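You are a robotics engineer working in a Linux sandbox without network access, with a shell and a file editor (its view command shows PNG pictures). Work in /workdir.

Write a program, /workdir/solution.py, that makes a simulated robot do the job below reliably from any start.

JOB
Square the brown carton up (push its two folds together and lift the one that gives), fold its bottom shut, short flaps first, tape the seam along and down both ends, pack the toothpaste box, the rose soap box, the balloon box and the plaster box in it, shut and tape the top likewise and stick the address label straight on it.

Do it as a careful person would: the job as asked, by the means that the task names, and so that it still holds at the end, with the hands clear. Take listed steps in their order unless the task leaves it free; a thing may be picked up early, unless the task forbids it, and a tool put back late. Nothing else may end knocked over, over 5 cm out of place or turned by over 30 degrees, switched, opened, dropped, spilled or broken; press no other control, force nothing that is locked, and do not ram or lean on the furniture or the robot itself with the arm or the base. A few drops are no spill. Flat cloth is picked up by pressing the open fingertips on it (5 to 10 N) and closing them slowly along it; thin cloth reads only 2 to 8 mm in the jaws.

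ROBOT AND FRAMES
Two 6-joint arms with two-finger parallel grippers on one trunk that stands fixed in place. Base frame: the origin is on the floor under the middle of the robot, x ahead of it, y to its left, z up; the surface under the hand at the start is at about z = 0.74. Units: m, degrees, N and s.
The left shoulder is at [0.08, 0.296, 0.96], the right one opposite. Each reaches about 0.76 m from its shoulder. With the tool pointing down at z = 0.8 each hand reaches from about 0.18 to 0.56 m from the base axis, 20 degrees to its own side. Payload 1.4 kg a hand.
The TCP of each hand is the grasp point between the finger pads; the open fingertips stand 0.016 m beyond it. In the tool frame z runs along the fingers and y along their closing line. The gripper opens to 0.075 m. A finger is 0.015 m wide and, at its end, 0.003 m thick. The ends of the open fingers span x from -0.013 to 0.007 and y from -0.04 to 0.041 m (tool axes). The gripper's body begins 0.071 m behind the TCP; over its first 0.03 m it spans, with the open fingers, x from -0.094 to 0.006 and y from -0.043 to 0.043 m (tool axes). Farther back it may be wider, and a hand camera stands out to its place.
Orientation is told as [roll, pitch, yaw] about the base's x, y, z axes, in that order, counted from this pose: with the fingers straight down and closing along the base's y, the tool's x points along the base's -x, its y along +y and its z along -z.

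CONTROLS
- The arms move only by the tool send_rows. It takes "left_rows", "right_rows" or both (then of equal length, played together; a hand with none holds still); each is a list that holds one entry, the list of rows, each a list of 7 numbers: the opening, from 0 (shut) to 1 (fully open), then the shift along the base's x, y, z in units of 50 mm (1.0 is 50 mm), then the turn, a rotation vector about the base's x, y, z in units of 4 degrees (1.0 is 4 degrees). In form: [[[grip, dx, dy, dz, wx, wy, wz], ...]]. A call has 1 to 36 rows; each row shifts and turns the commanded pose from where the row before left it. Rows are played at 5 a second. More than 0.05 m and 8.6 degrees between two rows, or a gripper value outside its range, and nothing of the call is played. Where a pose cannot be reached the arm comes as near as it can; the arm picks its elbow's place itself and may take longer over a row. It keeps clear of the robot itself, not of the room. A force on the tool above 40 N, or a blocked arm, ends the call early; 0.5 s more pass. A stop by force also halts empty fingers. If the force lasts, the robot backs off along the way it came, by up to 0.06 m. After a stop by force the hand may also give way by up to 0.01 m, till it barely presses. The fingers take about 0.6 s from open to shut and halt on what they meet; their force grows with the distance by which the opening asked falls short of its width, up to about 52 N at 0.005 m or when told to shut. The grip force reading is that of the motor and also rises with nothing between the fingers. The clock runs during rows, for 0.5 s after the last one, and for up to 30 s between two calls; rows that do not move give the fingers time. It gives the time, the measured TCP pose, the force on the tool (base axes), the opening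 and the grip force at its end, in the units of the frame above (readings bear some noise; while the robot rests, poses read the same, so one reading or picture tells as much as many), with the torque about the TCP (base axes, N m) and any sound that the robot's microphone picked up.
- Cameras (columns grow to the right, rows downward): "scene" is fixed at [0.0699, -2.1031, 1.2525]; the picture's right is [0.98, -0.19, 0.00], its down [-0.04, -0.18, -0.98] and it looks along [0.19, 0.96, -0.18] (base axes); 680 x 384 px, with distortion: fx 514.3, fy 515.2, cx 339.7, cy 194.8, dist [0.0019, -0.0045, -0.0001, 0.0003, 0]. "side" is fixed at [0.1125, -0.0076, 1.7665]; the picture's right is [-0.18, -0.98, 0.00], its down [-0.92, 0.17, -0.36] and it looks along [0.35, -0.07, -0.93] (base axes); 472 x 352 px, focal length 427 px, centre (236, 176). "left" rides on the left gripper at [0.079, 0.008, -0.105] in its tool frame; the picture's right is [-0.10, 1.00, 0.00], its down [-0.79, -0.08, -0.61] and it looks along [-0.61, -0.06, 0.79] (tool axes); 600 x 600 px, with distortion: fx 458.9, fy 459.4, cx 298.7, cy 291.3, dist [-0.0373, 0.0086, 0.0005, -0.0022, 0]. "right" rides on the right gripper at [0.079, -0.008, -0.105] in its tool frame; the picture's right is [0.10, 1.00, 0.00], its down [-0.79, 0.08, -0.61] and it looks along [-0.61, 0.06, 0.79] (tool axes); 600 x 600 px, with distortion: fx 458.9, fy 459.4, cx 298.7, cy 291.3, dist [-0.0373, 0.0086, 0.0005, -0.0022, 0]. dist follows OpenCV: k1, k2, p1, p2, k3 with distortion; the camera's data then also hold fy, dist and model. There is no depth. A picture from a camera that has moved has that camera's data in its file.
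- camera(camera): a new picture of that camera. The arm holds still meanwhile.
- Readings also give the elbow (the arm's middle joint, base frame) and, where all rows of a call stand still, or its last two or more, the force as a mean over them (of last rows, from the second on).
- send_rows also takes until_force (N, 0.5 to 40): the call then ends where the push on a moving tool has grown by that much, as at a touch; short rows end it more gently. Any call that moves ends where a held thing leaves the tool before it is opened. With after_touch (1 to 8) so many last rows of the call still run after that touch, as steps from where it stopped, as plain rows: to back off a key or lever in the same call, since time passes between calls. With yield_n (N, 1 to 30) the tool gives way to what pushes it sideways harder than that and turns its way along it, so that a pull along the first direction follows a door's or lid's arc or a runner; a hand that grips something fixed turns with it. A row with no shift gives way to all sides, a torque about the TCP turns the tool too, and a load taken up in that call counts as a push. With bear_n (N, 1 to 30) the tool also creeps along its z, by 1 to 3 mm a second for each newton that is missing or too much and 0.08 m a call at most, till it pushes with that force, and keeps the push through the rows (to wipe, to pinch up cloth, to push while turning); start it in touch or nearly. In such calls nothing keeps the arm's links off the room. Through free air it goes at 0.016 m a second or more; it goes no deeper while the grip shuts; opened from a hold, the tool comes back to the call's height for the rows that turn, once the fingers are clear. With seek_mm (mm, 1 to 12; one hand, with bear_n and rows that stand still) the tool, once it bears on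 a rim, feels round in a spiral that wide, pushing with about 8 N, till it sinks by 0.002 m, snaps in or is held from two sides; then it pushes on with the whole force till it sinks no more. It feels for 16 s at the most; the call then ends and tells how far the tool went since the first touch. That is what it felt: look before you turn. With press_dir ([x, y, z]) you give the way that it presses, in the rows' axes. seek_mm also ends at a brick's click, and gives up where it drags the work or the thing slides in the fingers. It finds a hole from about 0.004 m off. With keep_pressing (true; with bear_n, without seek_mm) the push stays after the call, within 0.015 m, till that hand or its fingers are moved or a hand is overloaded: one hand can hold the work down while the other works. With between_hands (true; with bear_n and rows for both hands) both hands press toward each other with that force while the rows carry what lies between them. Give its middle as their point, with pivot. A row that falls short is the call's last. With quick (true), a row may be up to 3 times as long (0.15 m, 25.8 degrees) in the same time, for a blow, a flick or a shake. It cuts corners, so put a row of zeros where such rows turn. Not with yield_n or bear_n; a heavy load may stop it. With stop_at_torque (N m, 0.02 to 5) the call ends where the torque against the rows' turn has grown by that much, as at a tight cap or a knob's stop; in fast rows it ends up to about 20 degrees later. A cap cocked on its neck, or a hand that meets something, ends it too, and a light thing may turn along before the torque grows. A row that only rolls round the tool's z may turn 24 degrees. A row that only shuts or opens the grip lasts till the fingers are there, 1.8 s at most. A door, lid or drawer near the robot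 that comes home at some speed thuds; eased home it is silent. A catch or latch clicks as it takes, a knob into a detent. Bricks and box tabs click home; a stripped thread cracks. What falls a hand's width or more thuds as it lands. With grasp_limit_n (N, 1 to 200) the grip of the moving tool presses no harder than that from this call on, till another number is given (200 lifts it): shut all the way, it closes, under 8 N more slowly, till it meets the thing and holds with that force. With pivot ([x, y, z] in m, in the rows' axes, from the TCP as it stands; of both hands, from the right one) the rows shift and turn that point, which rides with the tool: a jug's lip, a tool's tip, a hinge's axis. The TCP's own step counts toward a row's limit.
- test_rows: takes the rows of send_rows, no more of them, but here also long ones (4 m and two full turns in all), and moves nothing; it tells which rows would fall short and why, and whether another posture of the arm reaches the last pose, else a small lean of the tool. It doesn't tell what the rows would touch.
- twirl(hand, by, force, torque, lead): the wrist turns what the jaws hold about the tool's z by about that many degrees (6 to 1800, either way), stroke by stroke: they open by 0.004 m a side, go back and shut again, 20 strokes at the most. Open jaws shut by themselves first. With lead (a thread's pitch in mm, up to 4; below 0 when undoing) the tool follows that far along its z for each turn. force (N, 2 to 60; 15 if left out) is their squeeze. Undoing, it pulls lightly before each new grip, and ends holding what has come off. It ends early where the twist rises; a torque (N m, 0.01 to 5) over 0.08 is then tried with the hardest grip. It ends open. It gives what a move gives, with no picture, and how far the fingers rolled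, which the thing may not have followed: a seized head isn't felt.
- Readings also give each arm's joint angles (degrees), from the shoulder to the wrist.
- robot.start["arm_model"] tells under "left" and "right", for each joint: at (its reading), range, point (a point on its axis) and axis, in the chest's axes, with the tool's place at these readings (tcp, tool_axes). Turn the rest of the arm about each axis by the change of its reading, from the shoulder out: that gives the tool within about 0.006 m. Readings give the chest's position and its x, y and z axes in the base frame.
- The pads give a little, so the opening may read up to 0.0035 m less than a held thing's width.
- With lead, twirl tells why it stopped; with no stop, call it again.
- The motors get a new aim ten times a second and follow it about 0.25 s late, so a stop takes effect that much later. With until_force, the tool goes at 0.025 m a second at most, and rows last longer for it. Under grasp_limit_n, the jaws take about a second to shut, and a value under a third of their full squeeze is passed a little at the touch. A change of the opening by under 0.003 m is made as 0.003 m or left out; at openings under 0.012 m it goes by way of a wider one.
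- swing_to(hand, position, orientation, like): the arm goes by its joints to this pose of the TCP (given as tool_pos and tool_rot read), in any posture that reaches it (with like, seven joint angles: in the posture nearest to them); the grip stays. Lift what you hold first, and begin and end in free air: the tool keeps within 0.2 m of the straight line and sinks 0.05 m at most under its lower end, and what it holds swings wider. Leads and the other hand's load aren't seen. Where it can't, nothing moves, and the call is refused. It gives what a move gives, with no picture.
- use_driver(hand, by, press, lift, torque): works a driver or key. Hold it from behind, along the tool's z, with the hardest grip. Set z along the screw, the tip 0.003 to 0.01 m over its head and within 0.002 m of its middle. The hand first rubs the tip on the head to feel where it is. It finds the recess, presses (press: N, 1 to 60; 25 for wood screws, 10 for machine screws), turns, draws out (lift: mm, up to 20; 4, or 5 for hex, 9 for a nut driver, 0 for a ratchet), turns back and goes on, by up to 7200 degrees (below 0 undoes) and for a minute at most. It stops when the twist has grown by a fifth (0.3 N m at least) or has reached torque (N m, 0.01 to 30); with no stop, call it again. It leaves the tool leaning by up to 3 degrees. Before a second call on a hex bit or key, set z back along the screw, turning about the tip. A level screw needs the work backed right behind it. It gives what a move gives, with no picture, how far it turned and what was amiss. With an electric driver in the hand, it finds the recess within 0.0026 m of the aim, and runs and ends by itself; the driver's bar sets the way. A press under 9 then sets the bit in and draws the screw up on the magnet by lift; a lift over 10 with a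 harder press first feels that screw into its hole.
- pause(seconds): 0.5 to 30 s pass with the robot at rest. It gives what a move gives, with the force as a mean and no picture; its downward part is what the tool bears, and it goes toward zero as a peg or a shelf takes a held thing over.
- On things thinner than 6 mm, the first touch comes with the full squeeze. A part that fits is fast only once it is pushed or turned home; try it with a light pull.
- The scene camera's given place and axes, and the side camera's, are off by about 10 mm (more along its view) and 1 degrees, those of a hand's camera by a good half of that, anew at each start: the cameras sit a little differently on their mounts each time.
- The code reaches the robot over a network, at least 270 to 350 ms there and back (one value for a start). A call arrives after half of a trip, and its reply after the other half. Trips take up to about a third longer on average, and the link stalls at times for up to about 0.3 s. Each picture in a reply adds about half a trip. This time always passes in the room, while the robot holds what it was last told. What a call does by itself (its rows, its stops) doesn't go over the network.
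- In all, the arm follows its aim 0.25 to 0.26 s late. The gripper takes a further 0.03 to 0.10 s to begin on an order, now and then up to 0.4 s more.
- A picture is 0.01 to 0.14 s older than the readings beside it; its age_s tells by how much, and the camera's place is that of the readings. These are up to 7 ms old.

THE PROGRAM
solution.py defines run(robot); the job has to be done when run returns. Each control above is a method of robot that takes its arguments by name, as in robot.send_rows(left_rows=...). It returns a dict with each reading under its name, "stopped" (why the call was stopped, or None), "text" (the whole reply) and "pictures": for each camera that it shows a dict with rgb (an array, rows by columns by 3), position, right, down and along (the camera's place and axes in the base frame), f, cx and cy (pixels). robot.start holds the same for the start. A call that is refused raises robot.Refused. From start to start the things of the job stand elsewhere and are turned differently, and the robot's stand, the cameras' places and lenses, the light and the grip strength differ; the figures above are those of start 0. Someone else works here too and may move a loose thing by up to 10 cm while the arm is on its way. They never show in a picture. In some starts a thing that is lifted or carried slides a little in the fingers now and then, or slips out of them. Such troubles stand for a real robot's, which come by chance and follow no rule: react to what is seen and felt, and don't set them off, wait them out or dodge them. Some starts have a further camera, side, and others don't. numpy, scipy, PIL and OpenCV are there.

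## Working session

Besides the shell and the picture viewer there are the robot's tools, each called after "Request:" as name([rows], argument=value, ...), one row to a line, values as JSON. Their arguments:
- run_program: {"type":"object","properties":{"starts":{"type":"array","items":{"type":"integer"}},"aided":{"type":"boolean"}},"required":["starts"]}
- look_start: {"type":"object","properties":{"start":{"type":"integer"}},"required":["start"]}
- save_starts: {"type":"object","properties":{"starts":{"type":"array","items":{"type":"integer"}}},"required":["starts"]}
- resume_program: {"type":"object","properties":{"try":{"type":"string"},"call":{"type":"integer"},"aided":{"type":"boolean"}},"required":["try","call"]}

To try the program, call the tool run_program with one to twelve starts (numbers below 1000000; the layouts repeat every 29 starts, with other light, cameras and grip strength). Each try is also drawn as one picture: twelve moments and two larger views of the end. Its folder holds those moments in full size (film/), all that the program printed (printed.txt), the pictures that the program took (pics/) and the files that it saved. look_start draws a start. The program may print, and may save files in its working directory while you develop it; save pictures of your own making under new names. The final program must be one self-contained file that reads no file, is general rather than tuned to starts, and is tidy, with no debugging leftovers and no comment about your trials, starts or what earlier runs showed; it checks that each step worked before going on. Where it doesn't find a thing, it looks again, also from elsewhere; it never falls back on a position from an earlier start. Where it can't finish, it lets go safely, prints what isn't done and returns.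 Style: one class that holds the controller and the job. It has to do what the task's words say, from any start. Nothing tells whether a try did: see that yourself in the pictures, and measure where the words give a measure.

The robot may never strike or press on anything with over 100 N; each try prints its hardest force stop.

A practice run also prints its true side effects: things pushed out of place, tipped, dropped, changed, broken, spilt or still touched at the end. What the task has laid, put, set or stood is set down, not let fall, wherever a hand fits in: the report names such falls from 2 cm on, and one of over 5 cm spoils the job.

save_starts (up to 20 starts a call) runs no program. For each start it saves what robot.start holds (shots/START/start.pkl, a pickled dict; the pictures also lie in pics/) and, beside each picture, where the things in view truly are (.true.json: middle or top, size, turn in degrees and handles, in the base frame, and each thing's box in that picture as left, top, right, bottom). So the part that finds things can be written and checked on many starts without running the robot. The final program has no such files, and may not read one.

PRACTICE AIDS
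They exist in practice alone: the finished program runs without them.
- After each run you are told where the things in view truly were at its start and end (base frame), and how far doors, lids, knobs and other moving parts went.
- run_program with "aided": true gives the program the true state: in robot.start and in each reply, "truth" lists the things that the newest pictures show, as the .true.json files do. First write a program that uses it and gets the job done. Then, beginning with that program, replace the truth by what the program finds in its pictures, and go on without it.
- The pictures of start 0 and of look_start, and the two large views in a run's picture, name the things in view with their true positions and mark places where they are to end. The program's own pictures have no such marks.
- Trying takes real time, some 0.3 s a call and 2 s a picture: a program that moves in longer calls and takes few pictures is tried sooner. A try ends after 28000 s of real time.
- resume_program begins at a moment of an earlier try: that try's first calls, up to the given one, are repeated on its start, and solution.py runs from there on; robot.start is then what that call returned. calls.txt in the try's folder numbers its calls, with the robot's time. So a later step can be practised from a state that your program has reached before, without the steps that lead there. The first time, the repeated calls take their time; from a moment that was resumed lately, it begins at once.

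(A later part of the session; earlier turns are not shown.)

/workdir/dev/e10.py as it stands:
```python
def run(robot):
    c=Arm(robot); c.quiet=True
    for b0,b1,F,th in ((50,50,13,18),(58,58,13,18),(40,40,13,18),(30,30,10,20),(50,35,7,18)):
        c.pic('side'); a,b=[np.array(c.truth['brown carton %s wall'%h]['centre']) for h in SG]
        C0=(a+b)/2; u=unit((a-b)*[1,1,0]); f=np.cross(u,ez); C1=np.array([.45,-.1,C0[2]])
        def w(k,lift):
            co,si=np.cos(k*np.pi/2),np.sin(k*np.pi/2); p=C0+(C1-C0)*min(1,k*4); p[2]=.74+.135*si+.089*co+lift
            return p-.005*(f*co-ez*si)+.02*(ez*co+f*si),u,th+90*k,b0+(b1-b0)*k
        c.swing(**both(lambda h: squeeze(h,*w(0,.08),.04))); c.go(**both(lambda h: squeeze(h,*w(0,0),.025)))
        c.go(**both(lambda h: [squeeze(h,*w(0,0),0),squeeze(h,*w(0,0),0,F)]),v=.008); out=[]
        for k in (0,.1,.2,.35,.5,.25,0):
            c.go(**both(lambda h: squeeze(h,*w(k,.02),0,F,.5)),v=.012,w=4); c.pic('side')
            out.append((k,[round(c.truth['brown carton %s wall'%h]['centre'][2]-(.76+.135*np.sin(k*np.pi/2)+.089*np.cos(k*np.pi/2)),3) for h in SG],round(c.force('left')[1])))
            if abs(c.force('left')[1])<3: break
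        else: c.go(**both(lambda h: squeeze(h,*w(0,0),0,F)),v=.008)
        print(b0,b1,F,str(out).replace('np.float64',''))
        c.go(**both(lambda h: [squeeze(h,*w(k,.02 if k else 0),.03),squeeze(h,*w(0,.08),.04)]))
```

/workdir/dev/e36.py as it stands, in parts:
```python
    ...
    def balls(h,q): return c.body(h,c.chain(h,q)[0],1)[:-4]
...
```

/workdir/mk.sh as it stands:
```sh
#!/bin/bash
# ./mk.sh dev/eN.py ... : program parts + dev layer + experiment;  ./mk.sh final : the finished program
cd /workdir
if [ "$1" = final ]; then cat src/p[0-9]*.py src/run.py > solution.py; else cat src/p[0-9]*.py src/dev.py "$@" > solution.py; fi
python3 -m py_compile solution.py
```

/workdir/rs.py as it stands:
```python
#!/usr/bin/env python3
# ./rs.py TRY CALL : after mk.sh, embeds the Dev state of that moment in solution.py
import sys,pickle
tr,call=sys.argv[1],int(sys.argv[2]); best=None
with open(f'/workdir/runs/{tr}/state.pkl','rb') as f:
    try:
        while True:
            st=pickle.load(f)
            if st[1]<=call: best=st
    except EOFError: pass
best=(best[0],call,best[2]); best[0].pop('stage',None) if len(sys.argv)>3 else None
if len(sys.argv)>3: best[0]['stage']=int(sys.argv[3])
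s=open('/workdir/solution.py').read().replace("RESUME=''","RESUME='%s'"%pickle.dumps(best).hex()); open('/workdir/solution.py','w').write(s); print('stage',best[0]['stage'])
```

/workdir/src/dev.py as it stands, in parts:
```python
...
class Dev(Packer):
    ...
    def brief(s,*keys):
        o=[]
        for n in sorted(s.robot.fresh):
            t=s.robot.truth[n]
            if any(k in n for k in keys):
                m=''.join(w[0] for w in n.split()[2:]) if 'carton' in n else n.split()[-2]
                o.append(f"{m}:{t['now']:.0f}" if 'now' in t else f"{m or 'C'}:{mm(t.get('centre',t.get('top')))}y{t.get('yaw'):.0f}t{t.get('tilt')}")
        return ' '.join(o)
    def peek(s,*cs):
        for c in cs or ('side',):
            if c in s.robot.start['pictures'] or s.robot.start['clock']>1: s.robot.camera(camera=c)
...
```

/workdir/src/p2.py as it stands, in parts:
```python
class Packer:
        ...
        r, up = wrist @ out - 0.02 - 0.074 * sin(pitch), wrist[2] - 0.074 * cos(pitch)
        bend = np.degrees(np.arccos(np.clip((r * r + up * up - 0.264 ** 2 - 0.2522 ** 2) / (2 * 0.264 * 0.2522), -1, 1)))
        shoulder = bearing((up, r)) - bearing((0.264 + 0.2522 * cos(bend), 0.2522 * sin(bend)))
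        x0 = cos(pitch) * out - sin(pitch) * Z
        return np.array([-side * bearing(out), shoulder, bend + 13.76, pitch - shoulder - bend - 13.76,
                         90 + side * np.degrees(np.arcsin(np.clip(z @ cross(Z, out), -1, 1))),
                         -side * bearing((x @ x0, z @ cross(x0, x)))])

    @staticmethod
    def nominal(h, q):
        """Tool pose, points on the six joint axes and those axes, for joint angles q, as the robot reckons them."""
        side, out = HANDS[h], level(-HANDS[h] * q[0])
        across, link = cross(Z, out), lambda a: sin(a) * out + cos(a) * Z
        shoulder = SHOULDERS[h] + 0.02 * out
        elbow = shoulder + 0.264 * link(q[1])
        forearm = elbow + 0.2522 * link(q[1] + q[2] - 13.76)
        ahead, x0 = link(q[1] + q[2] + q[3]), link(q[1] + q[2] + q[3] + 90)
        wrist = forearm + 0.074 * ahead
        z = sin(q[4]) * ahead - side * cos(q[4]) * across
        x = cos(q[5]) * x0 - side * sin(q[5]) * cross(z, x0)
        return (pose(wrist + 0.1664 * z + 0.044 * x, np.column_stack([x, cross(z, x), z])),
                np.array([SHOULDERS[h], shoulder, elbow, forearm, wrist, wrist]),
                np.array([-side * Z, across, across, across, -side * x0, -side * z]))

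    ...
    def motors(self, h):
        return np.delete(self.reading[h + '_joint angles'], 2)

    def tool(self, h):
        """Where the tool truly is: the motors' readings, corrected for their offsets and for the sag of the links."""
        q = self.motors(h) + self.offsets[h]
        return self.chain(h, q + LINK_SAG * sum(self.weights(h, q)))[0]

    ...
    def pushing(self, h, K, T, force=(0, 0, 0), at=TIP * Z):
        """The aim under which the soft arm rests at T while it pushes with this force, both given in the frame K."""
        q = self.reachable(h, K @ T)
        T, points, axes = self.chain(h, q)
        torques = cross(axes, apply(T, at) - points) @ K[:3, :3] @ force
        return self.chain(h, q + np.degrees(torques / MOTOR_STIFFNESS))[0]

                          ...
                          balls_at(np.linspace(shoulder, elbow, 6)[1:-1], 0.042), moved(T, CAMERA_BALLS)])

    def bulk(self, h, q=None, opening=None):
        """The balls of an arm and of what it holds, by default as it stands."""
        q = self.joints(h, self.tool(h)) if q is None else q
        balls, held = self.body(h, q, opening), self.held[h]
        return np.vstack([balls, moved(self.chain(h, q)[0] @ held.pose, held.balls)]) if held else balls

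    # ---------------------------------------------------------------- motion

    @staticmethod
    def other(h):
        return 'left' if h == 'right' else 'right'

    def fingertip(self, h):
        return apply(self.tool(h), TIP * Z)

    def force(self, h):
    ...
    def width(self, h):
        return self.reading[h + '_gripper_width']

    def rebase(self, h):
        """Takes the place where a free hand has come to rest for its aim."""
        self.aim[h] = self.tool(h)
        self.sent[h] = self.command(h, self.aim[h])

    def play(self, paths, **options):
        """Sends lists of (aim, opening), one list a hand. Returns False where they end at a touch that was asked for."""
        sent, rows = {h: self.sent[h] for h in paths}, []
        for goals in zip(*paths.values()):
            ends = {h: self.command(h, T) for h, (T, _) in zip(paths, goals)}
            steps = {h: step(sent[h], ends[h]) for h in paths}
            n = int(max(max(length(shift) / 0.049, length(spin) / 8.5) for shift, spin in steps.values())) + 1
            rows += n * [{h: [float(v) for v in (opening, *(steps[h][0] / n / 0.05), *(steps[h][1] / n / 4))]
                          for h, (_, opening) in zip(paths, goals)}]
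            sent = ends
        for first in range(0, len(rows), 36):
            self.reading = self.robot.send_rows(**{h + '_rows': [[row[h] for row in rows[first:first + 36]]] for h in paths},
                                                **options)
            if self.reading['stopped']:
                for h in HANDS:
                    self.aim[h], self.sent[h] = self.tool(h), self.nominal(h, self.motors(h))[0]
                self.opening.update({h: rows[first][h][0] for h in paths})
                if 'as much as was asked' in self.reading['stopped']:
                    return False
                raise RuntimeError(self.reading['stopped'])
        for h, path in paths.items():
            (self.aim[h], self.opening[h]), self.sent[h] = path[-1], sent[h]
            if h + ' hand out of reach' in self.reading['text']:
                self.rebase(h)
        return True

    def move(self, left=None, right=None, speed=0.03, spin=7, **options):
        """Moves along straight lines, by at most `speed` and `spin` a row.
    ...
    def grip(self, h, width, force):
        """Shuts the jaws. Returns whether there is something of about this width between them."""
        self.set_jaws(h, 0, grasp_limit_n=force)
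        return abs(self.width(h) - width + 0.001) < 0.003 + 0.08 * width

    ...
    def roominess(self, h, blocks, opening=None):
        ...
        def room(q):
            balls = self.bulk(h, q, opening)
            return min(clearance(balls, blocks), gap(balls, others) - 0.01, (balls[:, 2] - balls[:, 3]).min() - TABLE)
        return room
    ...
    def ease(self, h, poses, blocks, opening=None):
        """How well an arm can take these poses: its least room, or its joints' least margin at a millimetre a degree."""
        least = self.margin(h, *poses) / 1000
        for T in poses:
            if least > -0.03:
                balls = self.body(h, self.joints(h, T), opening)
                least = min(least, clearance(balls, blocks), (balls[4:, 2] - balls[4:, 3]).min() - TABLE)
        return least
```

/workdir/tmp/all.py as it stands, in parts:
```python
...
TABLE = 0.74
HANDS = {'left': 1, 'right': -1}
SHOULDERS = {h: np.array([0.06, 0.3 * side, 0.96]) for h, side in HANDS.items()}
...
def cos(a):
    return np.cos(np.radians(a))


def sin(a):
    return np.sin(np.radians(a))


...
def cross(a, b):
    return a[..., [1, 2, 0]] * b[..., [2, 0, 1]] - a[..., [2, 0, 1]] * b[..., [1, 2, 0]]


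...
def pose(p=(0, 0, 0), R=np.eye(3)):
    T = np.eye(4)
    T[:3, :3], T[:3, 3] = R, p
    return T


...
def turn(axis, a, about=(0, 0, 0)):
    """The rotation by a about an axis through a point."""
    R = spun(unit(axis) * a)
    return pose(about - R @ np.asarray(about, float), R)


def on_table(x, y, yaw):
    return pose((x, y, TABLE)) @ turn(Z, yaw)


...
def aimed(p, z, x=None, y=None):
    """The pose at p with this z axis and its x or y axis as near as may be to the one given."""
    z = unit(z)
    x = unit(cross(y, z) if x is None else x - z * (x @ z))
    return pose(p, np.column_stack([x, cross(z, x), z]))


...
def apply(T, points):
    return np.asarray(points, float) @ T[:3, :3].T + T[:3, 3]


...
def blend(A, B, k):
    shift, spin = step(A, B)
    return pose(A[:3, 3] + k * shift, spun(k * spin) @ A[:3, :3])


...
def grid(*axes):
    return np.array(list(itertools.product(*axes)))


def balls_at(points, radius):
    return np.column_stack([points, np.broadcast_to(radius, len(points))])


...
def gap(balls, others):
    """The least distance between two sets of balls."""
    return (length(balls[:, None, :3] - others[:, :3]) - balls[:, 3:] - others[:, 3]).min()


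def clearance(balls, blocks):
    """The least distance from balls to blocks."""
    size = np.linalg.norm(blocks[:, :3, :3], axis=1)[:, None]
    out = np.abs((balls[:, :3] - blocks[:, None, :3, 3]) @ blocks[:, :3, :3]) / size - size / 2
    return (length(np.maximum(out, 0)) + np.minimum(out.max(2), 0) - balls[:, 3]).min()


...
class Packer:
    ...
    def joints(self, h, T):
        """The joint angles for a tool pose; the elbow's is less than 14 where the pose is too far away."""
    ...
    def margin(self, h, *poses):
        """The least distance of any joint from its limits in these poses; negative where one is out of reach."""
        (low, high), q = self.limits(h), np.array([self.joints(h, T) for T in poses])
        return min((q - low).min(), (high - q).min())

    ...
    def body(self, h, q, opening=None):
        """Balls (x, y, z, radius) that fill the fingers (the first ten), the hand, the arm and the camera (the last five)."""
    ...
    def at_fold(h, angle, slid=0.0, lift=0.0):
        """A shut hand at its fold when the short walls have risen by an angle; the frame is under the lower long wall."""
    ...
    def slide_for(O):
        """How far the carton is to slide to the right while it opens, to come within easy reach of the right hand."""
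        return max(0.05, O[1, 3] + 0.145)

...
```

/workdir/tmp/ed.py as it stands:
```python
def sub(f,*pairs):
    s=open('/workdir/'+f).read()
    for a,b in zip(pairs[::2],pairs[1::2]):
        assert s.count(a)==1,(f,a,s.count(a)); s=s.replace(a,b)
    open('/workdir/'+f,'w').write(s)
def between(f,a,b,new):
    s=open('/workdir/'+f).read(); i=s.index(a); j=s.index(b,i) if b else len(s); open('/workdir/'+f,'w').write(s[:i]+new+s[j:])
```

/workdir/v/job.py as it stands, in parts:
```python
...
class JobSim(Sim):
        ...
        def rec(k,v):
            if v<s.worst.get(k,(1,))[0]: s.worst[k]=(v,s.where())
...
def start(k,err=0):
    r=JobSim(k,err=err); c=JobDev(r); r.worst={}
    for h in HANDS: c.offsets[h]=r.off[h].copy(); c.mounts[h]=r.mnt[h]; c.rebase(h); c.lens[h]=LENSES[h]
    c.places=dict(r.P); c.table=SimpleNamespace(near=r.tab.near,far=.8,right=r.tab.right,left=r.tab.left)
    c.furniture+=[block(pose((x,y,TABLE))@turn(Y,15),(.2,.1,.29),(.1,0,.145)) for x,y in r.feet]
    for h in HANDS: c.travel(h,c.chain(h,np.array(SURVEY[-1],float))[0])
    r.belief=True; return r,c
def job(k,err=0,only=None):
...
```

```bash
cd /workdir && cat v/job.py v/sim.py v/nb.py && cat dev/e12.py dev/f3.py && grep -v "^  File\|^    [a-z~^]\|^     *[~^]\|^$\|Traceback\|During" runs/067_start3/log.txt | cut -c1-220 | head -70
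```

```text
# whole job offline on the program's own beliefs: prints reach and clearance troubles per step
exec(open('/workdir/v/sim.py').read().split("if __name__")[0])
class JobSim(Sim):
    plain=True
    def watch(s):
        c=s.c
        if not s.belief: return
        B={h:c.bulk(h,s.true(h)) for h in HANDS}; A={h:c.body(h,s.true(h),s.w[h]) for h in HANDS}
        def rec(k,v):
            if v<s.worst.get(k,(1,))[0]: s.worst[k]=(v,s.where())
        rec('arms',gap(A['left'],A['right'])-.008); rec('loads',gap(B['left'],B['right']))
        for h in HANDS:
            rec(h[0]+'-furn',clearance(B[h],np.array(c.furniture)))
            rec(h[0]+'-table',(A[h][4:,2]-A[h][4:,3]).min()-TABLE)
            for n in c.places:
                if n=='carton' or n==c.busy: continue
                rec(h[0]+'-'+n[:5],clearance(B[h],c.solid(n)))
            if 'carton' in c.places and c.carton.shear<80 and c.what[:4] not in ('squa','stan','turn','fold'): rec(h[0]+'-carton',clearance(A[h][6:],c.solid('carton'))+.002)
    def where(s):
        f=sys._getframe(); o=[]
        while f:
            if f.f_code.co_name not in ('where','watch','rec','send_rows','play','move','go','<module>','job','<lambda>','<dictcomp>','<listcomp>','pushing','bring','<genexpr>'): o.append(f'{f.f_code.co_name}:{f.f_lineno}')
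            f=f.f_back
        return '<'.join(o[:2])
    def extra(s):
        c=s.c; o=[]
        for h,held in c.held.items():
            if held: T=Packer.chain(c,h,s.true(h))[0]@held.pose; o+=[('white',[block(T,LABEL)])] if held.name=='label' else c.parts(held.name,T)
        return o
class JobDev(SimDev):
    busy=None; what=''; quick=True
    def grip(s,h,width,force): s.play({h:[(s.aim[h],width/JAW)]}); return True
    def holds(s,h): return s.held[h] is not None
    def feel(s,h,T,force):
        T=raised(T,max(0,TABLE+.001-apply(T,TIP*Z)[2])); s.go(h,T,speed=.01); return 0
    def take(s,name,*a): s.busy=name; return super().take(name,*a)
    def put(s,h,*a):
        s.busy=s.held[h].name; super().put(h,*a); s.busy=None
    def pushing(s,h,K,T,force=(0,0,0),at=TIP*Z): return K@T
    def play(s,paths,**kw):
        r=s.robot
        for h,P in paths.items():
            for T,_ in P:
                d,a=map(length,step(s.chain(h,s.reachable(h,T))[0],T)); v=-max(d,a/1000)
                if r.belief and v<min(-.003,r.worst.get(h[0]+'-reach',(1,))[0]): r.worst[h[0]+'-reach']=(v,r.where())
        return Packer.play(s,paths,**kw)
    def spot(s,views,name,anywhere=False): return True if s.quick else super().spot(views,name,anywhere)
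    def confirm(s,*a): return None if s.quick else super().confirm(*a)
    def gauge(s,*a): return None if s.quick else super().gauge(*a)
    def note(s,*a): pass
def start(k,err=0):
    r=JobSim(k,err=err); c=JobDev(r); r.worst={}
    for h in HANDS: c.offsets[h]=r.off[h].copy(); c.mounts[h]=r.mnt[h]; c.rebase(h); c.lens[h]=LENSES[h]
    c.places=dict(r.P); c.table=SimpleNamespace(near=r.tab.near,far=.8,right=r.tab.right,left=r.tab.left)
    c.furniture+=[block(pose((x,y,TABLE))@turn(Y,15),(.2,.1,.29),(.1,0,.145)) for x,y in r.feet]
    for h in HANDS: c.travel(h,c.chain(h,np.array(SURVEY[-1],float))[0])
    r.belief=True; return r,c
def job(k,err=0,only=None):
    r,c=start(k,err); t0=time.process_time(); out=[]
    for what,act in c.steps()[1:]:
        r.worst={}; c.what=what; t=time.process_time(); c.busy='label' if 'label' in what else None
        try: act()
        except RuntimeError as e:
            if 'not in the' not in str(e): out.append(f'  {what}: FAIL {e} '+'<'.join(f'{f.name}:{f.lineno}' for f in traceback.extract_tb(e.__traceback__)[:0:-1][:4])); break
            if 'pack' in what: c.places.pop(what[9:],None)
            out.append(f'  {what}: {e}') if 'label' in what else None
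        bad=[f'{a} {v*1000:.0f} {w}' for a,(v,w) in r.worst.items() if v<0]
        if bad: out.append(f'  {what[:14]}: '+'; '.join(bad))
    print(k,'near %.2f cpu %.0f calls %d pics %d t %.0f'%(c.table.near,time.process_time()-t0,r.n,r.pics,r.rows/5),*out,sep='\n' if out else '',flush=True); return r,c
if __name__=='__main__':
    for k in map(int,sys.argv[1:]): job(k)
# offline stand-in robot: perfect tracking, flat-colour renderer; after the survey it draws the program's own belief
exec(open('/workdir/v/nb.py').read()); exec(open('/workdir/src/dev.py').read())
LAY2=pickle.load(open('/workdir/tmp/lay2.pkl','rb'))
RGB={'green':(150,172,152),'brown':(190,148,98),'teal':(40,150,150),'pink':(215,120,155),'yellow':(200,170,50),'blue':(70,120,200),'orange':(200,120,35),'white':(225,220,212),'black':(22,28,38),'dark':(45,45,45)}
FACES=[np.roll([[-.5,-.5,s],[.5,-.5,s],[.5,.5,s],[-.5,.5,s]],k,1) for k in range(3) for s in (-.5,.5)]
LENSES={h:lens_of(h) for h in HANDS}
NOM=Packer(FakeRobot)
class Sim:
    plain=True; Refused=RuntimeError
    def __init__(s,k,seed=0,err=1):
        st=pickle.load(open(f'/workdir/shots/{k}/start.pkl','rb')); rng=np.random.default_rng(seed+100*k); P,tab,feet=LAY2[k]
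        s.P=dict(P); s.n=0; s.truth={}; s.fresh=[]; s.c=None; s.belief=False; s.rows=0; s.pics=0
        s.tab=SimpleNamespace(near=min(np.median(feet[[1,2,3,9,10,11,12],0])-.49,.37),left=tab.left,right=tab.left-1.18); s.feet=feet
        s.q={h:np.delete(st[h+'_joint angles'],2).astype(float) for h in HANDS}; s.cmd={h:Packer.nominal(h,s.q[h])[0] for h in HANDS}; s.w={h:1. for h in HANDS}
        s.off={h:err*rng.normal(0,[.7,.7,.7,2,2,2]) for h in HANDS}; s.mnt={h:pose(err*rng.normal(0,[.004,.004,.008]),spun(err*rng.normal(0,.45,3))) for h in HANDS}
        s.start=s.reply(); s.start['clock']=0
        s.back=[block(pose((min(x,s.tab.near+.49),y,TABLE))@turn(Y,25 if 3<=i<=7 else 0),(.15,.095,.28 if 3<=i<=7 else .05),(.075,0,.14 if 3<=i<=7 else .025)) for i,(x,y) in enumerate(feet)]
    def reply(s):
        r=dict(stopped=None,text='heard: rip',clock=s.rows/5)
        for h in HANDS:
            T=Packer.nominal(h,s.q[h])[0]; r.update({h+'_tool_pos':T[:3,3],h+'_tool_rot':Rotation.from_matrix(T[:3,:3]*(-1,1,-1)).as_euler('xyz',degrees=True),h+'_force':[0,0,0],h+'_gripper_width':JAW*s.w[h],h+'_joint angles':np.insert(s.q[h],2,0),h+'_finger_force':0})
        return r
    def true(s,h):
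        q=s.q[h]+s.off[h]; return q+LINK_SAG*sum(s.c.weights(h,q))
    def send_rows(s,**kw):
        s.n+=1; n=len(next(v for k,v in kw.items() if k.endswith('_rows'))[0]); s.rows+=n; worst=1
        for i in range(n):
            for h in HANDS:
                if h+'_rows' in kw:
                    r=np.array(kw[h+'_rows'][0][i]); s.w[h]=r[0]; s.cmd[h]=pose(s.cmd[h][:3,3]+.05*r[1:4],spun(4*r[4:])@s.cmd[h][:3,:3]); s.q[h]=NOM.joints(h,s.cmd[h])
                    s.q[h]+=np.degrees(s.c.weights(h,s.q[h])[1]/MOTOR_STIFFNESS)
            s.watch()
        return s.reply()
    def watch(s): pass
    def camera(s,camera):
        h=camera; s.n+=1; s.pics+=1
        if h not in HANDS: return {}
        L=LENSES[h]; K=Packer.nominal(h,s.true(h))[0]@L.mount@s.mnt[h]; Ki=inverse(K); c=s.c; t=s.tab
        im=np.full((600,600,3),(140,135,130),np.uint8)
        def poly(P,col):
            Q=[]
            for a,b in zip(P,np.roll(P,-1,0)):
                if a[2]>.02: Q.append(a)
                if (a[2]>.02)!=(b[2]>.02): Q.append(a+(b-a)*(.02-a[2])/(b[2]-a[2]))
            if len(Q)>2: Q=np.array(Q); cv2.fillPoly(im,[np.round((Q[:,:2]/Q[:,2:]*L.f+L.centre)*8).astype(np.int32)],col,cv2.LINE_8,3)
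        poly(apply(Ki,[[t.near,t.right,TABLE],[t.near+.7,t.right,TABLE],[t.near+.7,t.left,TABLE],[t.near,t.left,TABLE]]),RGB['green'])
        P=c.places if s.belief else s.P; parts=[p for n in P for p in c.parts(n,P[n])]+[('white',s.back)]+s.extra(); F=[]
        for col,blocks in parts:
            for B in Ki@np.array(blocks):
                eye=inverse(B)[:3,3]
                F+=[(length(apply(B,f).mean(0))-.05*(col=='white'),apply(B,f),RGB[col]) for f in FACES if f.mean(0)@eye>.25]
        for d,Pf,col in sorted(F,key=lambda f:-f[0]): poly(Pf,col)
        o=c.other(h)
        for b in moved(Ki,c.body(o,s.true(o))):
            if b[2]>.06: cv2.circle(im,tuple(int(v) for v in b[:2]/b[2]*L.f+L.centre),int(b[3]/b[2]*459),RGB['dark'],-1)
        im[L.dark]=RGB['dark']; G=Packer.nominal(h,s.q[h])[0]@L.mount; s.last=im
        return dict(pictures={h:dict(rgb=im,position=G[:3,3],right=G[:3,0],down=G[:3,1],along=G[:3,2],f=L.f[0],fy=L.f[1],cx=L.centre[0],cy=L.centre[1],dist=np.zeros(5))})
    def extra(s): return []
class SimDev(Dev):
    def __init__(s,robot): robot.c=s; s.held={h:None for h in HANDS}; super().__init__(robot)
    def save(s): pass
    def true_place(s,name): return s.robot.P.get(name)
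if __name__=='__main__':
    for k in map(int,sys.argv[1:]):
        r=Sim(k); c=SimDev(r); t=time.process_time(); c.survey()
        print(k,'cpu %.0f'%(time.process_time()-t),r.n,mm(list(vars(c.table).values())),[c.offsets[h]-r.off[h] for h in HANDS],*[n[:4]+c.err(n) for n in c.places])
import glob,pickle,sys,time
_src=''.join(open(f).read() for f in sorted(glob.glob('/workdir/src/p[0-9]*.py'))); open('/workdir/tmp/all.py','w').write(_src); exec(compile(_src,'/workdir/tmp/all.py','exec'))
from PIL import Image
np.set_printoptions(suppress=True,linewidth=170,precision=2)
I4=np.eye(4)
def mm(v): return np.round(np.array(v)*1000).astype(int)
class FakeRobot: start=pickle.load(open('/workdir/shots/3/start.pkl','rb'))
LAY=pickle.load(open('/workdir/tmp/layouts.pkl','rb')); LAY=LAY if isinstance(LAY,dict) else dict(enumerate(LAY))
def truth_places(T):
    P={}
    for n in BOXES:
        if n in T: P[n]=on_table(*T[n]['centre'][:2],T[n]['yaw'])
    if 'address label' in T: t=T['address label']; P['label']=on_table(*t['centre'][:2],t['yaw']+90)
    if 'blue tape gun' in T: t=T['blue tape gun']; P['tape gun']=on_table(*t['centre'][:2],t['yaw'])
    t=T['brown carton inside']; P['carton']=on_table(*t['top'][:2],t['yaw']+90)@pose((.045,-.085,0))
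    return P
def lens_of(h):
    p=FakeRobot.start['pictures'][h]; v=develop(p); r=FakeRobot.start
    read=pose(r[h+'_tool_pos'],Rotation.from_euler('xyz',r[h+'_tool_rot'],degrees=True).as_matrix()*(-1,1,-1))
    return SimpleNamespace(mount=inverse(read)@v.camera,f=v.f,centre=v.centre,dist=v.dist,dark=v.masks['dark'])
def draw(v,items,ms=None):
    im=np.clip(v.rgb,0,255).astype(np.uint8).copy()
    for blocks in items:
        for B in inverse(v.camera)@np.array(blocks):
            for e in CUBE_EDGES:
                P=project(v,apply(B,e[0]+np.linspace(0,1,8)[:,None]*(e[1]-e[0])))
                for a,b in zip(P,P[1:]):
                    if min(a.min(),b.min())>-90: cv2.line(im,tuple((a*16).astype(int)),tuple((b*16).astype(int)),(255,0,0),1,cv2.LINE_AA,4)
    return im[::-1,::-1]
def tipup(c,E0,yaw0,E1,yaw1,L,psi=30,th0=20,grip=15):
    def hand(E,yaw,ph,th,d=.06):
        u=level(yaw); f=np.cross(u,Z)
        a=f*cos(ph)-Z*sin(ph); n=Z*cos(ph)+f*sin(ph); e=f*cos(th)-Z*sin(th)
        return aimed(E-L*a+.174*n-d*e,e*cos(psi)+u*sin(psi),y=-np.cross(e,u))
    T=hand(E0,yaw0,0,th0); T[:3,3]=hand(E0,yaw0,0,0)[:3,3]; back=pose(-.05*np.cross(level(yaw0),Z)+.01*Z)@T
    c.swing(right=(pose(.08*Z)@back,1)); c.move(right=[back,T],speed=.015); print(c.at('right'),mm(T[:3,3]))
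    c.set_jaws('right',0,grasp_limit_n=grip); c.pic('side'); print('pinch',c.at('right'),c.brief('flap','wall'))
    def at(ph):
        k=np.clip((ph-5)/45,0,1); return hand(E0+(E1-E0)*k,yaw0+(yaw1-yaw0)*k,ph,min(85,max(th0,ph+20)))
    for a in ((5,10,20,30),(40,50),(60,70),(80,90)):
        c.move(right=[at(ph) for ph in a],speed=.015,spin=5); c.pic('side'); print(a[-1],c.at('right'),c.truth['brown carton right wall']['axis'],c.brief('flap','right wall'))
    c.set_jaws('right',.5); c.move(right=at(90)@pose(-.07*Z)); c.pic('side'); print(c.brief('carton'))
def run(robot):
    c=Dev(robot); C,u=c.walls(); C[2]=.74
    tipup(c,C+.135*np.cross(u,Z),bearing(u),np.array([.42-.088,-.05,.74]),90,.186)
def probe(c,configs,forces=(11,15,20,26)):
    c.peek(); bias=pose(c.places['carton'][:3,3]-c.true_place('carton')[:3,3]); floor=dict.fromkeys(HANDS,0.)
    def at(h,a,push=0,down=0,off=0,z=0):
        T=pose((dx,HANDS[h]*off,floor[h]+z))@c.at_fold(h,a); p=apply(T,TIP*Z)
        T=turn(X,-(rl-20) if h=='left' else rr-2,p)@T
        return c.pushing(h,O,T,(0,-HANDS[h]*push,-down))
    first=True
    for rl,rr,dl,dr,dx in configs:
        res=[]
        for F in forces:
            P=c.true_place('carton')
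            if P is not None: O=bias@P@pose(.085*Y)
            c.move(**{h:at(h,2,off=.012,z=.008) for h in HANDS})
            if first:
                for h in HANDS: c.feel(h,at(h,2,off=.012,z=-.012),5); floor[h]=c.fingertip(h)[2]-TABLE
                first=False; print(floor)
            c.move([at('left',2,0,dl,.008),at('left',2,6,dl),at('left',2,F,dl)],[at('right',2,0,dr,.008),at('right',2,6,dr),at('right',2,F,dr)],speed=.008,spin=3)
            a=c.at('left')+c.at('right')
            c.move(right=[at('right',6,F),at('right',11,F,.4*F*sin(11))],speed=.008,spin=3); c.peek(); rw=c.robot.truth['brown carton right wall']['now']
            print('  ',F,a,'|',c.at('left'),c.at('right'),rw); res.append(f'{F}:{rw:.0f}')
            c.move([at('left',2,5,dl)]*2+[at('left',2,off=.012,z=.003)],[at('right',6,5),at('right',2,4),at('right',2,off=.012,z=.003)],speed=.01); c.peek()
            if rw>5: break
        print('CFG',rl,rr,dl,dr,dx,*res)
def run(robot):
    c=Dev(robot); out=sys.stdout; sys.stdout=open('log.txt','w',buffering=1)
    try: probe(c,[(20,2,4,0,0),(28,2,4,0,0),(20,9,4,0,0),(28,9,4,0,0),(20,-6,4,0,0),(28,-6,4,0,0),(14,2,4,0,0),(28,20,4,2,0),(6,28,4,3,0)])
    except Exception: traceback.print_exc(file=sys.stdout)
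== 0 find the things #0 t0
  cal 3493 [array([-0.2,  0.2, -0.1, -0.9,  0. ,  1.4]), array([ 0.4, -0.4, -0.7, -3.3,  1.2,  2.6])]
   [ 270  800 -700  510] cart tape labe toot rose ball plas
== 1 make room #28 t61
   #67 tape gun [ 492 -442] 10 err [ 8 -1]0.5 sd 0.6 0.2 n 50 ev 1.00
== 2 square the carton up #77 t193
   #81 carton [458 -91] -0 err [ 8 -1]-0.0 sd 0.3 0.1 n 389 ev 1.00
     form 88 [0 0 0 0] bbf:0 fbf:0 lbf:0 ltf:0 rbf:-0 rw:2
   #93 carton [ 451 -150] 0 err [ 7 -2]0.2 sd 0.3 0.1 n 372 ev 1.00
     form 88 [0 0 0 0] bbf:0 fbf:-0 lbf:0 ltf:0 rbf:-0 rw:2
   #97 carton [ 452 -150] -1 err [ 8 -1]-1.2 sd 0.6 0.3 n 58 ev 1.00
   #97 confirm carton 0 491 [1 1] -1.3
   #103 closed in l tip[436  60 742] F[0 8 8] w0 r tip[ 440 -349  742] F[-2 -6  3] w0 
   #104 squeezed l tip[436  54 744] F[-1 26  7] w0 r tip[ 440 -343  744] F[ -1 -23   1] w0 
   #105 rise l tip[436  60 742] F[-1  8  5] w0 r tip[ 441 -319  837] F[ 0 -7  2] w0 rw:36
   #111 over l tip[439 115 901] F[ 0 -1  0] w0 r tip[ 440 -146  849] F[-2 -3  1] w0 rw:135
   #118 carton [ 458 -152] 1 err [ 9 -5]0.8 sd 0.5 0.2 n 203 ev 1.00
     form 16 [-1 -3 -4  0] bbf:0 btf:0 lbf:0 ltf:0 rbf:-0 rw:76
== 3 stand it on end #118 t287
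   #122 carton [ 455 -149] 1 err ? sd 0.3 0.2 n 340 ev 1.00
     form 14 [ 0 -3  2  4] bbf:0 btf:0 fbf:0 lbf:0 rbf:-0 rtf:-0 rw:76
   >> #124 right hand out of reach, approached as far as the arm can: row 21 (row 21: the arm would meet the robot's body; short by 0.009 m and 7.0 degrees)
   !! #125 reach right -7 [ 345 -191  909] [ 31   9 181 -87  95 -83]
   !! #126 reach right -7 [ 345 -191  909] [ 31   9 181 -87  95 -83]
   !! #127 reach right -20 [543 -92 985] [ 19  64  14 105  63 -69]
   >> #128 right hand out of reach, approached as far as the arm can: row 17 (row 17: joint 4 at its end (1 is at the shoulder); short by 0.012 m and 2.0 degrees)
   #128 stood l tip[ 339  428 1053] F[0 0 0] w75 r tip[305 -55 992] F[-1  0  0] w0 bbf:2 btf:0 fbf:0 i:[ 439 -115  828]y-89tNone lbf:0 ltf:0 rbf:-0
   !! #130 reach right -29 [ 391  -79 1011] [ 22  59  14 114  58 -17]
== 4 fold the bottom shut #131 t322
   #135 carton [ 489 -118] 34 err [ 5 21]33.0 sd 1.0 0.6 n 33 ev 0.85
     form 7 [-1 -3  4  4] bbf:2 btf:0 fbf:0 lbf:0 rbf:-0 rtf:-0 rw:72
   #138 carton [ 473 -208] 20 err [-12 -69]19.2 sd 20.0 6.3 n 2 ev 0.90
   #138 confirm carton 11 303 [0 0] 0.0
   #147 carton [ 500 -175] -22 err [ 15 -36]-23.4 sd 2.3 1.1 n 30 ev 0.96
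   #149 carton [ 517 -141] -43 err [32 -2]-44.4 sd 1.1 0.5 n 31 ev 0.92
     form 9 [-10  -2   6   4] bbf:2 btf:0 lbf:0 ltf:0 rbf:-0 rtf:-0 rw:72
   #152 carton [618 -25] -84 err [133 114]-84.9 sd 18.3 5.9 n 10 ev 0.88
   #152 confirm carton 13 108 [0 0] 0.0
   !! #156 reach right -15 [ 396 -187 1025] [   3   27   67  100   41 -101]
   #161 carton [ 474 -149] 21 err [-10  -9]19.6 sd 5.3 0.5 n 14 ev 0.84
   >> #162 right hand out of reach, approached as far as the arm can: row 15 (row 15: the arm would meet the robot's body; short by 0.007 m and 2.0 degrees)
   #163 carton [ 446 -115] 6 err [-39  24]5.1 sd 0.6 0.5 n 47 ev 0.86
     form 6 [-13  -2   6   7] bbf:2 fbf:0 lbf:0 ltf:0 rbf:-0 rw:72
   #166 carton [ 475 -233] 15 err ? sd 10.1 0.9 n 21 ev 0.89
   #166 confirm carton 29 334 [0 0] 0.0
   #175 carton [ 474 -115] 11 err [-11  24]10.3 sd 2.1 0.9 n 43 ev 0.89
   #177 carton [ 466 -119] 8 err ? sd 0.7 0.3 n 61 ev 0.83
     form 4 [-10   1   5   6] bbf:2 btf:0 fbf:0 lbf:0 ltf:0 rbf:-0
   #181 carton [ 489 -140] 25 err [ 5 -1]23.5 sd 5.8 0.6 n 9 ev 0.94
   #181 confirm carton 25 893 [0 0] 0.0
   #182 shorts l tip[476 -23 886] F[-1  1  0] w0 r tip[ 506 -207  891] F[ 0 -2  2] w1 bbf:2 btf:0 fbf:0 lbf:0 ltf:0 rbf:-0 rtf:-0
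   #187 bridge l tip[481 -40 909] F[ 0  0 -1] w0 r tip[451 -70 918] F[-2  0 -1] w1 bbf:2 btf:0 fbf:0 lbf:0 ltf:0 rbf:-0 rtf:-0
   #191 lean l tip[479 -20 927] F[ 0 -1  0] w0 r tip[451 -70 918] F[0 0 0] w1 bbf:2 btf:0 fbf:0 lbf:0 ltf:0 rbf:-0 rtf:-0
   #195 near l tip[448 -23 939] F[ 0  0 -1] w32 r tip[ 430 -150  913] F[0 1 1] w1 bbf:2 btf:0 fbf:0 lbf:0 ltf:0 rbf:-0 rtf:-0
   #197 far l tip[434  -6 892] F[0 1 0] w56 r tip[ 429 -150  912] F[0 0 0] w1 bbf:2 btf:0 fbf:0 lbf:0 ltf:0 rbf:-0 rtf:-0
   #204 carton [ 479 -130] -18 err [-11   4]-19.0 sd 1.3 0.5 n 83 ev 0.91
     form 8 [58 87 52 87] bbf:2 btf:0 fbf:0 lbf:0 ltf:0 rbf:-0 rw:57
== 5 tape the bottom #204 t508
   #208 carton [ 482 -169] 14 err [ -8 -35]12.6 sd 0.7 0.4 n 80 ev 0.93
     form 11 [60 91 54 82] bbf:2 btf:0 lbf:0 ltf:0 rbf:-0 rw:57
   #211 tape gun [ 346 -521] 40 err [ 4 -6]-0.3 sd 2.2 0.7 n 13 ev 0.98
   #213 tape gun [ 350 -517] 40 err [ 8 -2]-0.2 sd 0.5 0.2 n 109 ev 1.00
   #215 tape gun [ 337 -532] 36 err [ -5 -17]-4.1 sd 3.1 1.5 n 7 ev 0.70
   #217 tape gun [ 352 -515] 40 err [10  0]-0.2 sd 0.3 0.3 n 90 ev 1.00
   #219 tape gun [ 323 -541] 39 err [-19 -26]-1.2 sd 3.8 0.9 n 9 ev 0.33
   #221 tape gun [ 350 -516] 40 err [ 8 -1]-0.4 sd 0.4 0.3 n 97 ev 0.99
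   #223 tape gun [ 328 -538] 38 err [-14 -23]-1.8 sd 3.5 0.8 n 11 ev 0.43
   #225 tape gun [ 350 -516] 40 err [ 8 -1]-0.4 sd 0.7 0.4 n 48 ev 0.99
   #227 tape gun [ 351 -517] 40 err [ 9 -2]-0.1 sd 0.4 0.4 n 20 ev 0.98
   #234 gauge [3 2 0] [0.1 0.5 0.9] sd [2.4 1.8 4.1] [1.5 3.8 1.1] 4
```

```bash
cd /workdir && cat > tmp/e.py <<'EOF'
exec(open('/workdir/tmp/ed.py').read())
sub('src/p2.py',
'''            if self.reading['stopped']:
                for h in HANDS:
                    self.aim[h], self.sent[h] = self.tool(h), self.nominal(h, self.motors(h))[0]
                self.opening.update({h: rows[first][h][0] for h in paths})
                if 'as much as was asked' in self.reading['stopped']:
                    return False
                raise RuntimeError(self.reading['stopped'])
        for h, path in paths.items():
            (self.aim[h], self.opening[h]), self.sent[h] = path[-1], sent[h]
            if h + ' hand out of reach' in self.reading['text']:
                self.rebase(h)
        return True
''',
'''            stopped = self.reading['stopped']
            if stopped or 'out of reach' in self.reading['text']:
                for h in HANDS if stopped else paths:
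                    self.aim[h], self.sent[h] = self.tool(h), self.nominal(h, self.motors(h))[0]
                self.opening.update({h: rows[first][h][0] for h in paths})
                if stopped and 'as much as was asked' in stopped:
                    return False
                raise RuntimeError(stopped or 'an arm cannot get there')
        for h, path in paths.items():
            (self.aim[h], self.opening[h]), self.sent[h] = path[-1], sent[h]
        return True
''',
"return abs(self.width(h) - width + 0.001) < 0.003 + 0.08 * width",
"return max(0.45 * width, 0.85 * width - 0.003) < self.width(h) < 1.05 * width + 0.004",
'''    # ---------------------------------------------------------------- motion
''',
'''    @staticmethod
    def elbow_room(h, balls):
        """How much nearer a hand may come to its own upper arm and shoulder."""
        arm = np.vstack([balls[30:34], balls_at([SHOULDERS[h], SHOULDERS[h] - 0.05 * Z], 0.05)])
        return gap(np.vstack([balls[:23], balls[34:]]), arm) - 0.018

    # ---------------------------------------------------------------- motion
''',
"return min(clearance(balls, blocks), gap(balls, others) - 0.01, (balls[:, 2] - balls[:, 3]).min() - TABLE)",
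'''return min(clearance(balls, blocks), gap(balls, others) - 0.01, (balls[:, 2] - balls[:, 3]).min() - TABLE,
                       2 * self.elbow_room(h, balls))''',
"least = min(least, clearance(balls, blocks), (balls[4:, 2] - balls[4:, 3]).min() - TABLE)",
"least = min(least, clearance(balls, blocks), (balls[4:, 2] - balls[4:, 3]).min() - TABLE, self.elbow_room(h, balls))")
sub('v/job.py',"            rec(h[0]+'-furn'","            rec(h[0]+'-self',c.elbow_room(h,A[h]))\n            rec(h[0]+'-furn'")
EOF
python3 tmp/e.py; cat > dev/f4.py <<'EOF'
def run(robot):
    c=Dev(robot); out=sys.stdout; sys.stdout=open('log.txt','w',buffering=1)
    O=c.places['carton']@pose(.085*sin(c.carton.shear)*Y); slide=c.slide_for(O)
    def at(angle,push=0.,down=0.,off=0.,dz=0.):
        return c.pushing('right',O,pose((0,-off,.002+dz))@c.at_fold('right',angle,slide),(0,push,-down))
    def show(s): c.peek(); print(s,c.at('right'),c.brief('right wall','left wall'),c.robot.truth['brown carton left wall'].get('now'),'t%.1f'%c.reading['clock'])
    def back(): c.move(right=[at(a) for a in (120,100,80,65)],speed=.01); show('rest')
    def forth(): c.move(right=[at(a,2,1) for a in (80,100,108,120,132)]+[at(141,0,2)],speed=.008,spin=3); show('over')
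    try:
        show('now'); c.reading=c.robot.pause(seconds=5); show('5s'); back()
        forth(); c.reading=c.robot.pause(seconds=15); show('15s'); back()
        forth(); c.move(right=at(141,4,10),speed=.005); show('10N'); back()
        forth(); c.move(right=at(141,8,20),speed=.005); show('20N'); back()
    except Exception: traceback.print_exc(file=sys.stdout)
EOF
./mk.sh dev/f4.py && ./rs.py 067_start3 111 2; sed -n 105,116p runs/067_start3/calls.txt | cut -c1-150
```

```text
stage 2
105 254.0 s send_rows
106 254.3 s camera
107 257.7 s send_rows
108 260.0 s send_rows
109 264.3 s send_rows
110 266.6 s send_rows
111 270.1 s send_rows
112 270.4 s camera
113 276.4 s send_rows
114 277.9 s send_rows
115 283.9 s send_rows
116 284.1 s camera
```

Request:
resume_program(try="067_start3", call=111, aided=true)

```text
start 3: the program ran to its end; ended at 350 s after 23 calls; force stops 0; side effects: sa carton back is still touched; picture: runs/068_start3/film.png
truly, at the start (base frame, m): toothpaste box middle [0.31, 0.191, 0.756], turned 104.0 degrees; brown carton inside top [0.405, -0.005, 0.828], turned -90.0 degrees; rose soap box middle [0.419, 0.245, 0.755], turned 168.0 degrees; balloon box middle [0.351, 0.367, 0.758], turned 138.0 degrees; plaster box middle [0.335, -0.37, 0.753], turned -93.0 degrees; address label middle [0.535, 0.24, 0.815], turned -90.0 degrees; blue tape gun middle [0.484, -0.441, 0.769], turned 10.0 degrees; brown carton right bottom flap middle [0.36, -0.21, 0.745], turned to -0.0 degrees (shut 90.0, open 0.0); brown carton back bottom flap middle [0.356, -0.175, 0.752], turned to 0.0 degrees (shut 90.0, open 0.0); brown carton right wall middle [0.45, -0.21, 0.745], turned to 2.0 degrees (shut 90.0, open 0.0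); brown carton back wall middle [0.45, -0.175, 0.752], turned to 178.0 degrees (shut 90.0, open 0.0); brown carton right top flap middle [0.54, -0.21, 0.745], turned to -0.0 degrees (shut 90.0, open 0.0); brown carton back top flap middle [0.544, -0.175, 0.752], turned to 0.0 degrees (shut 90.0, open 0.0)
truly, at the end (base frame, m): brown carton middle [0.453, -0.054, 0.742], turned -93.0 degrees; toothpaste box middle [0.444, 0.399, 0.756], turned -59.0 degrees; rose soap box middle [0.57, 0.375, 0.755], turned -89.0 degrees; balloon box middle [0.351, 0.367, 0.758], turned 138.0 degrees; plaster box middle [0.444, -0.573, 0.753], turned -150.0 degrees; address label middle [0.535, 0.24, 0.815], turned -90.0 degrees; brown carton left bottom flap middle [0.373, 0.111, 0.819], turned to 0.3 degrees (shut 90.0, open 0.0); brown carton back wall middle [0.458, 0.022, 0.897], turned to 63.5 degrees (shut 90.0, open 0.0); brown carton back bottom flap middle [0.364, 0.028, 0.897], turned to 0.4 degrees (shut 90.0, open 0.0); brown carton left top flap middle [0.553, 0.1, 0.819], turned to -0.0 degrees (shut 90.0, open 0.0); brown carton back top flap middle [0.551, 0.017, 0.897], turned to 0.0 degrees (shut 90.0, open 0.0); blue tape gun middle [0.342, -0.515, 0.769], turned 40.0 degrees; label feeder middle [0.561, 0.24, 0.777], turned -90.0 degrees; brown carton right wall middle [0.448, -0.137, 0.821], turned to 116.5 degrees (shut 90.0, open 0.0); brown carton right bottom flap middle [0.358, -0.132, 0.82], turned to -0.1 degrees (shut 90.0, open 0.0); brown carton right top flap middle [0.538, -0.142, 0.82], turned to 0.0 degrees (shut 90.0, open 0.0)
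truly, parts that move: brown carton right bottom flap turns from 90 (shut) to 0 (open) degrees: -0 at the start, -0.1 to -0 on the way, -0.1 at the end; brown carton back bottom flap turns from 90 (shut) to 0 (open) degrees: 0 at the start, 0 to 0.4 on the way, 0.4 at the end; brown carton right wall turns from 90 (shut) to 0 (open) degrees: 2 at the start, 2 to 135 on the way, 116.5 at the end; brown carton back wall turns from 90 (shut) to 0 (open) degrees: 178 at the start, 45 to 178 on the way, 63.5 at the end; brown carton right top flap turns from 90 (shut) to 0 (open) degrees: -0 at the start, -0 to -0 on the way, 0 at the end; brown carton back top flap turns from 90 (shut) to 0 (open) degrees: 0 at the start, 0 to 0 on the way, 0 at the end; brown carton left wall turns from 90 (shut) to 0 (open) degrees: 2 at the start, 2 to 135 on the way, 116.5 at the end; brown carton front top flap turns from 90 (shut) to 0 (open) degrees: 0 at the start, 0 to 0.1 on the way, 0.1 at the end
```

```bash
cd /workdir && cat runs/068_start3/log.txt | cut -c1-200
```

```text
now r tip[ 440 -146  849] F[-3 -2  3] w0 lw:135 rw:135 135.0 t270.1
5s r tip[ 440 -146  849] F[-1 -2  2] w0 lw:135 rw:135 135.0 t276.4
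rest r tip[ 440 -348  884] F[-1  0  0] w0 lw:91 rw:91 91.4 t282.7
over r tip[ 441 -145  846] F[-2 -3  2] w0 lw:135 rw:135 135.0 t290.5
15s r tip[ 442 -145  847] F[ 0 -1  3] w0 lw:135 rw:135 135.0 t306.8
rest r tip[ 442 -346  884] F[1 0 0] w0 lw:94 rw:94 93.7 t313.1
over r tip[ 442 -143  846] F[ 3 -1  3] w0 lw:135 rw:135 135.0 t321.0
10N r tip[ 441 -134  839] F[ 1 -1  5] w0 lw:135 rw:135 135.0 t323.6
rest r tip[ 444 -348  884] F[1 1 0] w0 lw:94 rw:94 93.7 t330.5
over r tip[ 442 -144  846] F[2 1 1] w0 lw:131 rw:131 131.3 t338.4
20N r tip[ 443 -103  825] F[ 0 -3  5] w0 lw:135 rw:135 135.0 t342.1
rest r tip[ 444 -347  885] F[0 0 1] w0 lw:116 rw:116 116.5 t349.6
```

```bash
cd /workdir && cat > tmp/h1.py <<'EOF'
exec(open('/workdir/v/job.py').read().split("if __name__")[0])
r,c=start(3)
c.carton.shear=0.
def way(start,goal,h,swing,y,side,p0=15,extra=12):
    edge=start@pose(.135*X); poses=[];Ks=[]
    for angle in (-1,0,5,10,20,30,40,50,60,70,80,90):
        E=blend(edge,goal@pose(-.088*X),np.clip((angle-5)/45,0,1)); pitch=max(p0,angle+extra)
        hinge=apply(turn(Y,max(angle,0)),(-.186,HANDS[h]*y,.174)); along=cos(pitch)*X-sin(pitch)*Z
        nip=hinge-.06*(X if angle<=0 else along)+(angle<0)*np.array([-.05,0,.01])
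        poses.append(E@aimed(nip,cos(swing)*along-HANDS[h]*sin(swing)*Y,y=side*cross(Y,along)))
    return poses
for sx,sy in ((.41,-.15),(.45,-.15),(.47,-.2),(.41,-.2)):
  for goal in (on_table(.46,-.11,10),on_table(.48,-.11,10)):
    res=[]
    for h in HANDS:
        for swing,y,side in grid((15,25,35,45,55,65),(0,.04,.08),(1,-1)):
            P=way(on_table(sx,sy,0),goal,h,swing,y,side); m=c.margin(h,*P)
            e=min(c.elbow_room(h,c.body(h,c.joints(h,T),.5)) for T in P) if m>-20 else -1
            res.append((min(m,e*1000),h,swing,y,side,round(m),round(e*1000)))
    print(sx,sy,goal[0,3],[r[1:] for r in sorted(res,reverse=True)[:4]],[r[1:] for r in sorted(res,reverse=True) if r[1]=='right'][0])
EOF
python3 tmp/h1.py | sed 's/np.float64//g'
```

```text
Traceback (most recent call last):
  File "/workdir/tmp/h1.py", line 1, in <module>
    exec(open('/workdir/v/job.py').read().split("if __name__")[0])
    ~~~~^^^^^^^^^^^^^^^^^^^^^^^^^^^^^^^^^^^^^^^^^^^^^^^^^^^^^^^^^^
  File "<string>", line 2
    exec(open('/workdir/v/sim.py').read().split("
                                                ^
SyntaxError: unterminated string literal (detected at line 2)
```

```bash
cd /workdir && sed -i "1s/.*/exec(open('\/workdir\/v\/job.py').read().rsplit(\"if __name__\",1)[0])/" tmp/h1.py && python3 tmp/h1.py | sed 's/np.int64//g'
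```

```text
0.41 -0.15 0.46 [('left', np.float64(65.0), np.float64(0.04), np.float64(-1.0), 10, 132), ('left', np.float64(65.0), np.float64(0.08), np.float64(-1.0), 4, 107), ('left', np.float64(65.0), np.float64(0.0), np.float64(-1.0), -12, 153), ('left', np.float64(55.0), np.float64(0.08), np.float64(-1.0), -12, 125)] ('right', np.float64(65.0), np.float64(0.08), np.float64(1.0), -56, -1000)
0.41 -0.15 0.48 [('left', np.float64(65.0), np.float64(0.08), np.float64(-1.0), 4, 107), ('left', np.float64(65.0), np.float64(0.04), np.float64(-1.0), -8, 132), ('left', np.float64(65.0), np.float64(0.0), np.float64(-1.0), -12, 153), ('left', np.float64(55.0), np.float64(0.08), np.float64(-1.0), -12, 125)] ('right', np.float64(65.0), np.float64(0.08), np.float64(1.0), -56, -1000)
0.45 -0.15 0.46 [('left', np.float64(65.0), np.float64(0.04), np.float64(-1.0), 12, 140), ('left', np.float64(65.0), np.float64(0.08), np.float64(-1.0), 7, 117), ('left', np.float64(65.0), np.float64(0.0), np.float64(-1.0), -12, 158), ('left', np.float64(55.0), np.float64(0.08), np.float64(-1.0), -12, 132)] ('right', np.float64(65.0), np.float64(0.08), np.float64(1.0), -53, -1000)
0.45 -0.15 0.48 [('left', np.float64(65.0), np.float64(0.08), np.float64(-1.0), 7, 117), ('left', np.float64(65.0), np.float64(0.04), np.float64(-1.0), -8, 140), ('left', np.float64(65.0), np.float64(0.0), np.float64(-1.0), -12, 158), ('left', np.float64(55.0), np.float64(0.08), np.float64(-1.0), -12, 132)] ('right', np.float64(65.0), np.float64(0.08), np.float64(1.0), -53, -1000)
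0.47 -0.2 0.46 [('left', np.float64(65.0), np.float64(0.04), np.float64(-1.0), 18, 166), ('left', np.float64(65.0), np.float64(0.08), np.float64(-1.0), 14, 150), ('left', np.float64(65.0), np.float64(0.0), np.float64(-1.0), -12, 182), ('left', np.float64(55.0), np.float64(0.08), np.float64(-1.0), -12, 161)] ('right', np.float64(65.0), np.float64(0.08), np.float64(1.0), -60, -1000)
0.47 -0.2 0.48 [('left', np.float64(65.0), np.float64(0.08), np.float64(-1.0), 14, 150), ('left', np.float64(65.0), np.float64(0.04), np.float64(-1.0), -8, 166), ('left', np.float64(65.0), np.float64(0.0), np.float64(-1.0), -12, 182), ('left', np.float64(55.0), np.float64(0.08), np.float64(-1.0), -12, 161)] ('right', np.float64(65.0), np.float64(0.08), np.float64(1.0), -57, -1000)
0.41 -0.2 0.46 [('left', np.float64(65.0), np.float64(0.04), np.float64(-1.0), 16, 157), ('left', np.float64(65.0), np.float64(0.08), np.float64(-1.0), 11, 138), ('left', np.float64(65.0), np.float64(0.0), np.float64(-1.0), -12, 175), ('left', np.float64(55.0), np.float64(0.08), np.float64(-1.0), -12, 155)] ('right', np.float64(65.0), np.float64(0.08), np.float64(1.0), -53, -1000)
0.41 -0.2 0.48 [('left', np.float64(65.0), np.float64(0.08), np.float64(-1.0), 11, 138), ('left', np.float64(65.0), np.float64(0.04), np.float64(-1.0), -8, 157), ('left', np.float64(65.0), np.float64(0.0), np.float64(-1.0), -12, 175), ('left', np.float64(55.0), np.float64(0.08), np.float64(-1.0), -12, 155)] ('right', np.float64(65.0), np.float64(0.08), np.float64(1.0), -52, -1000)
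```

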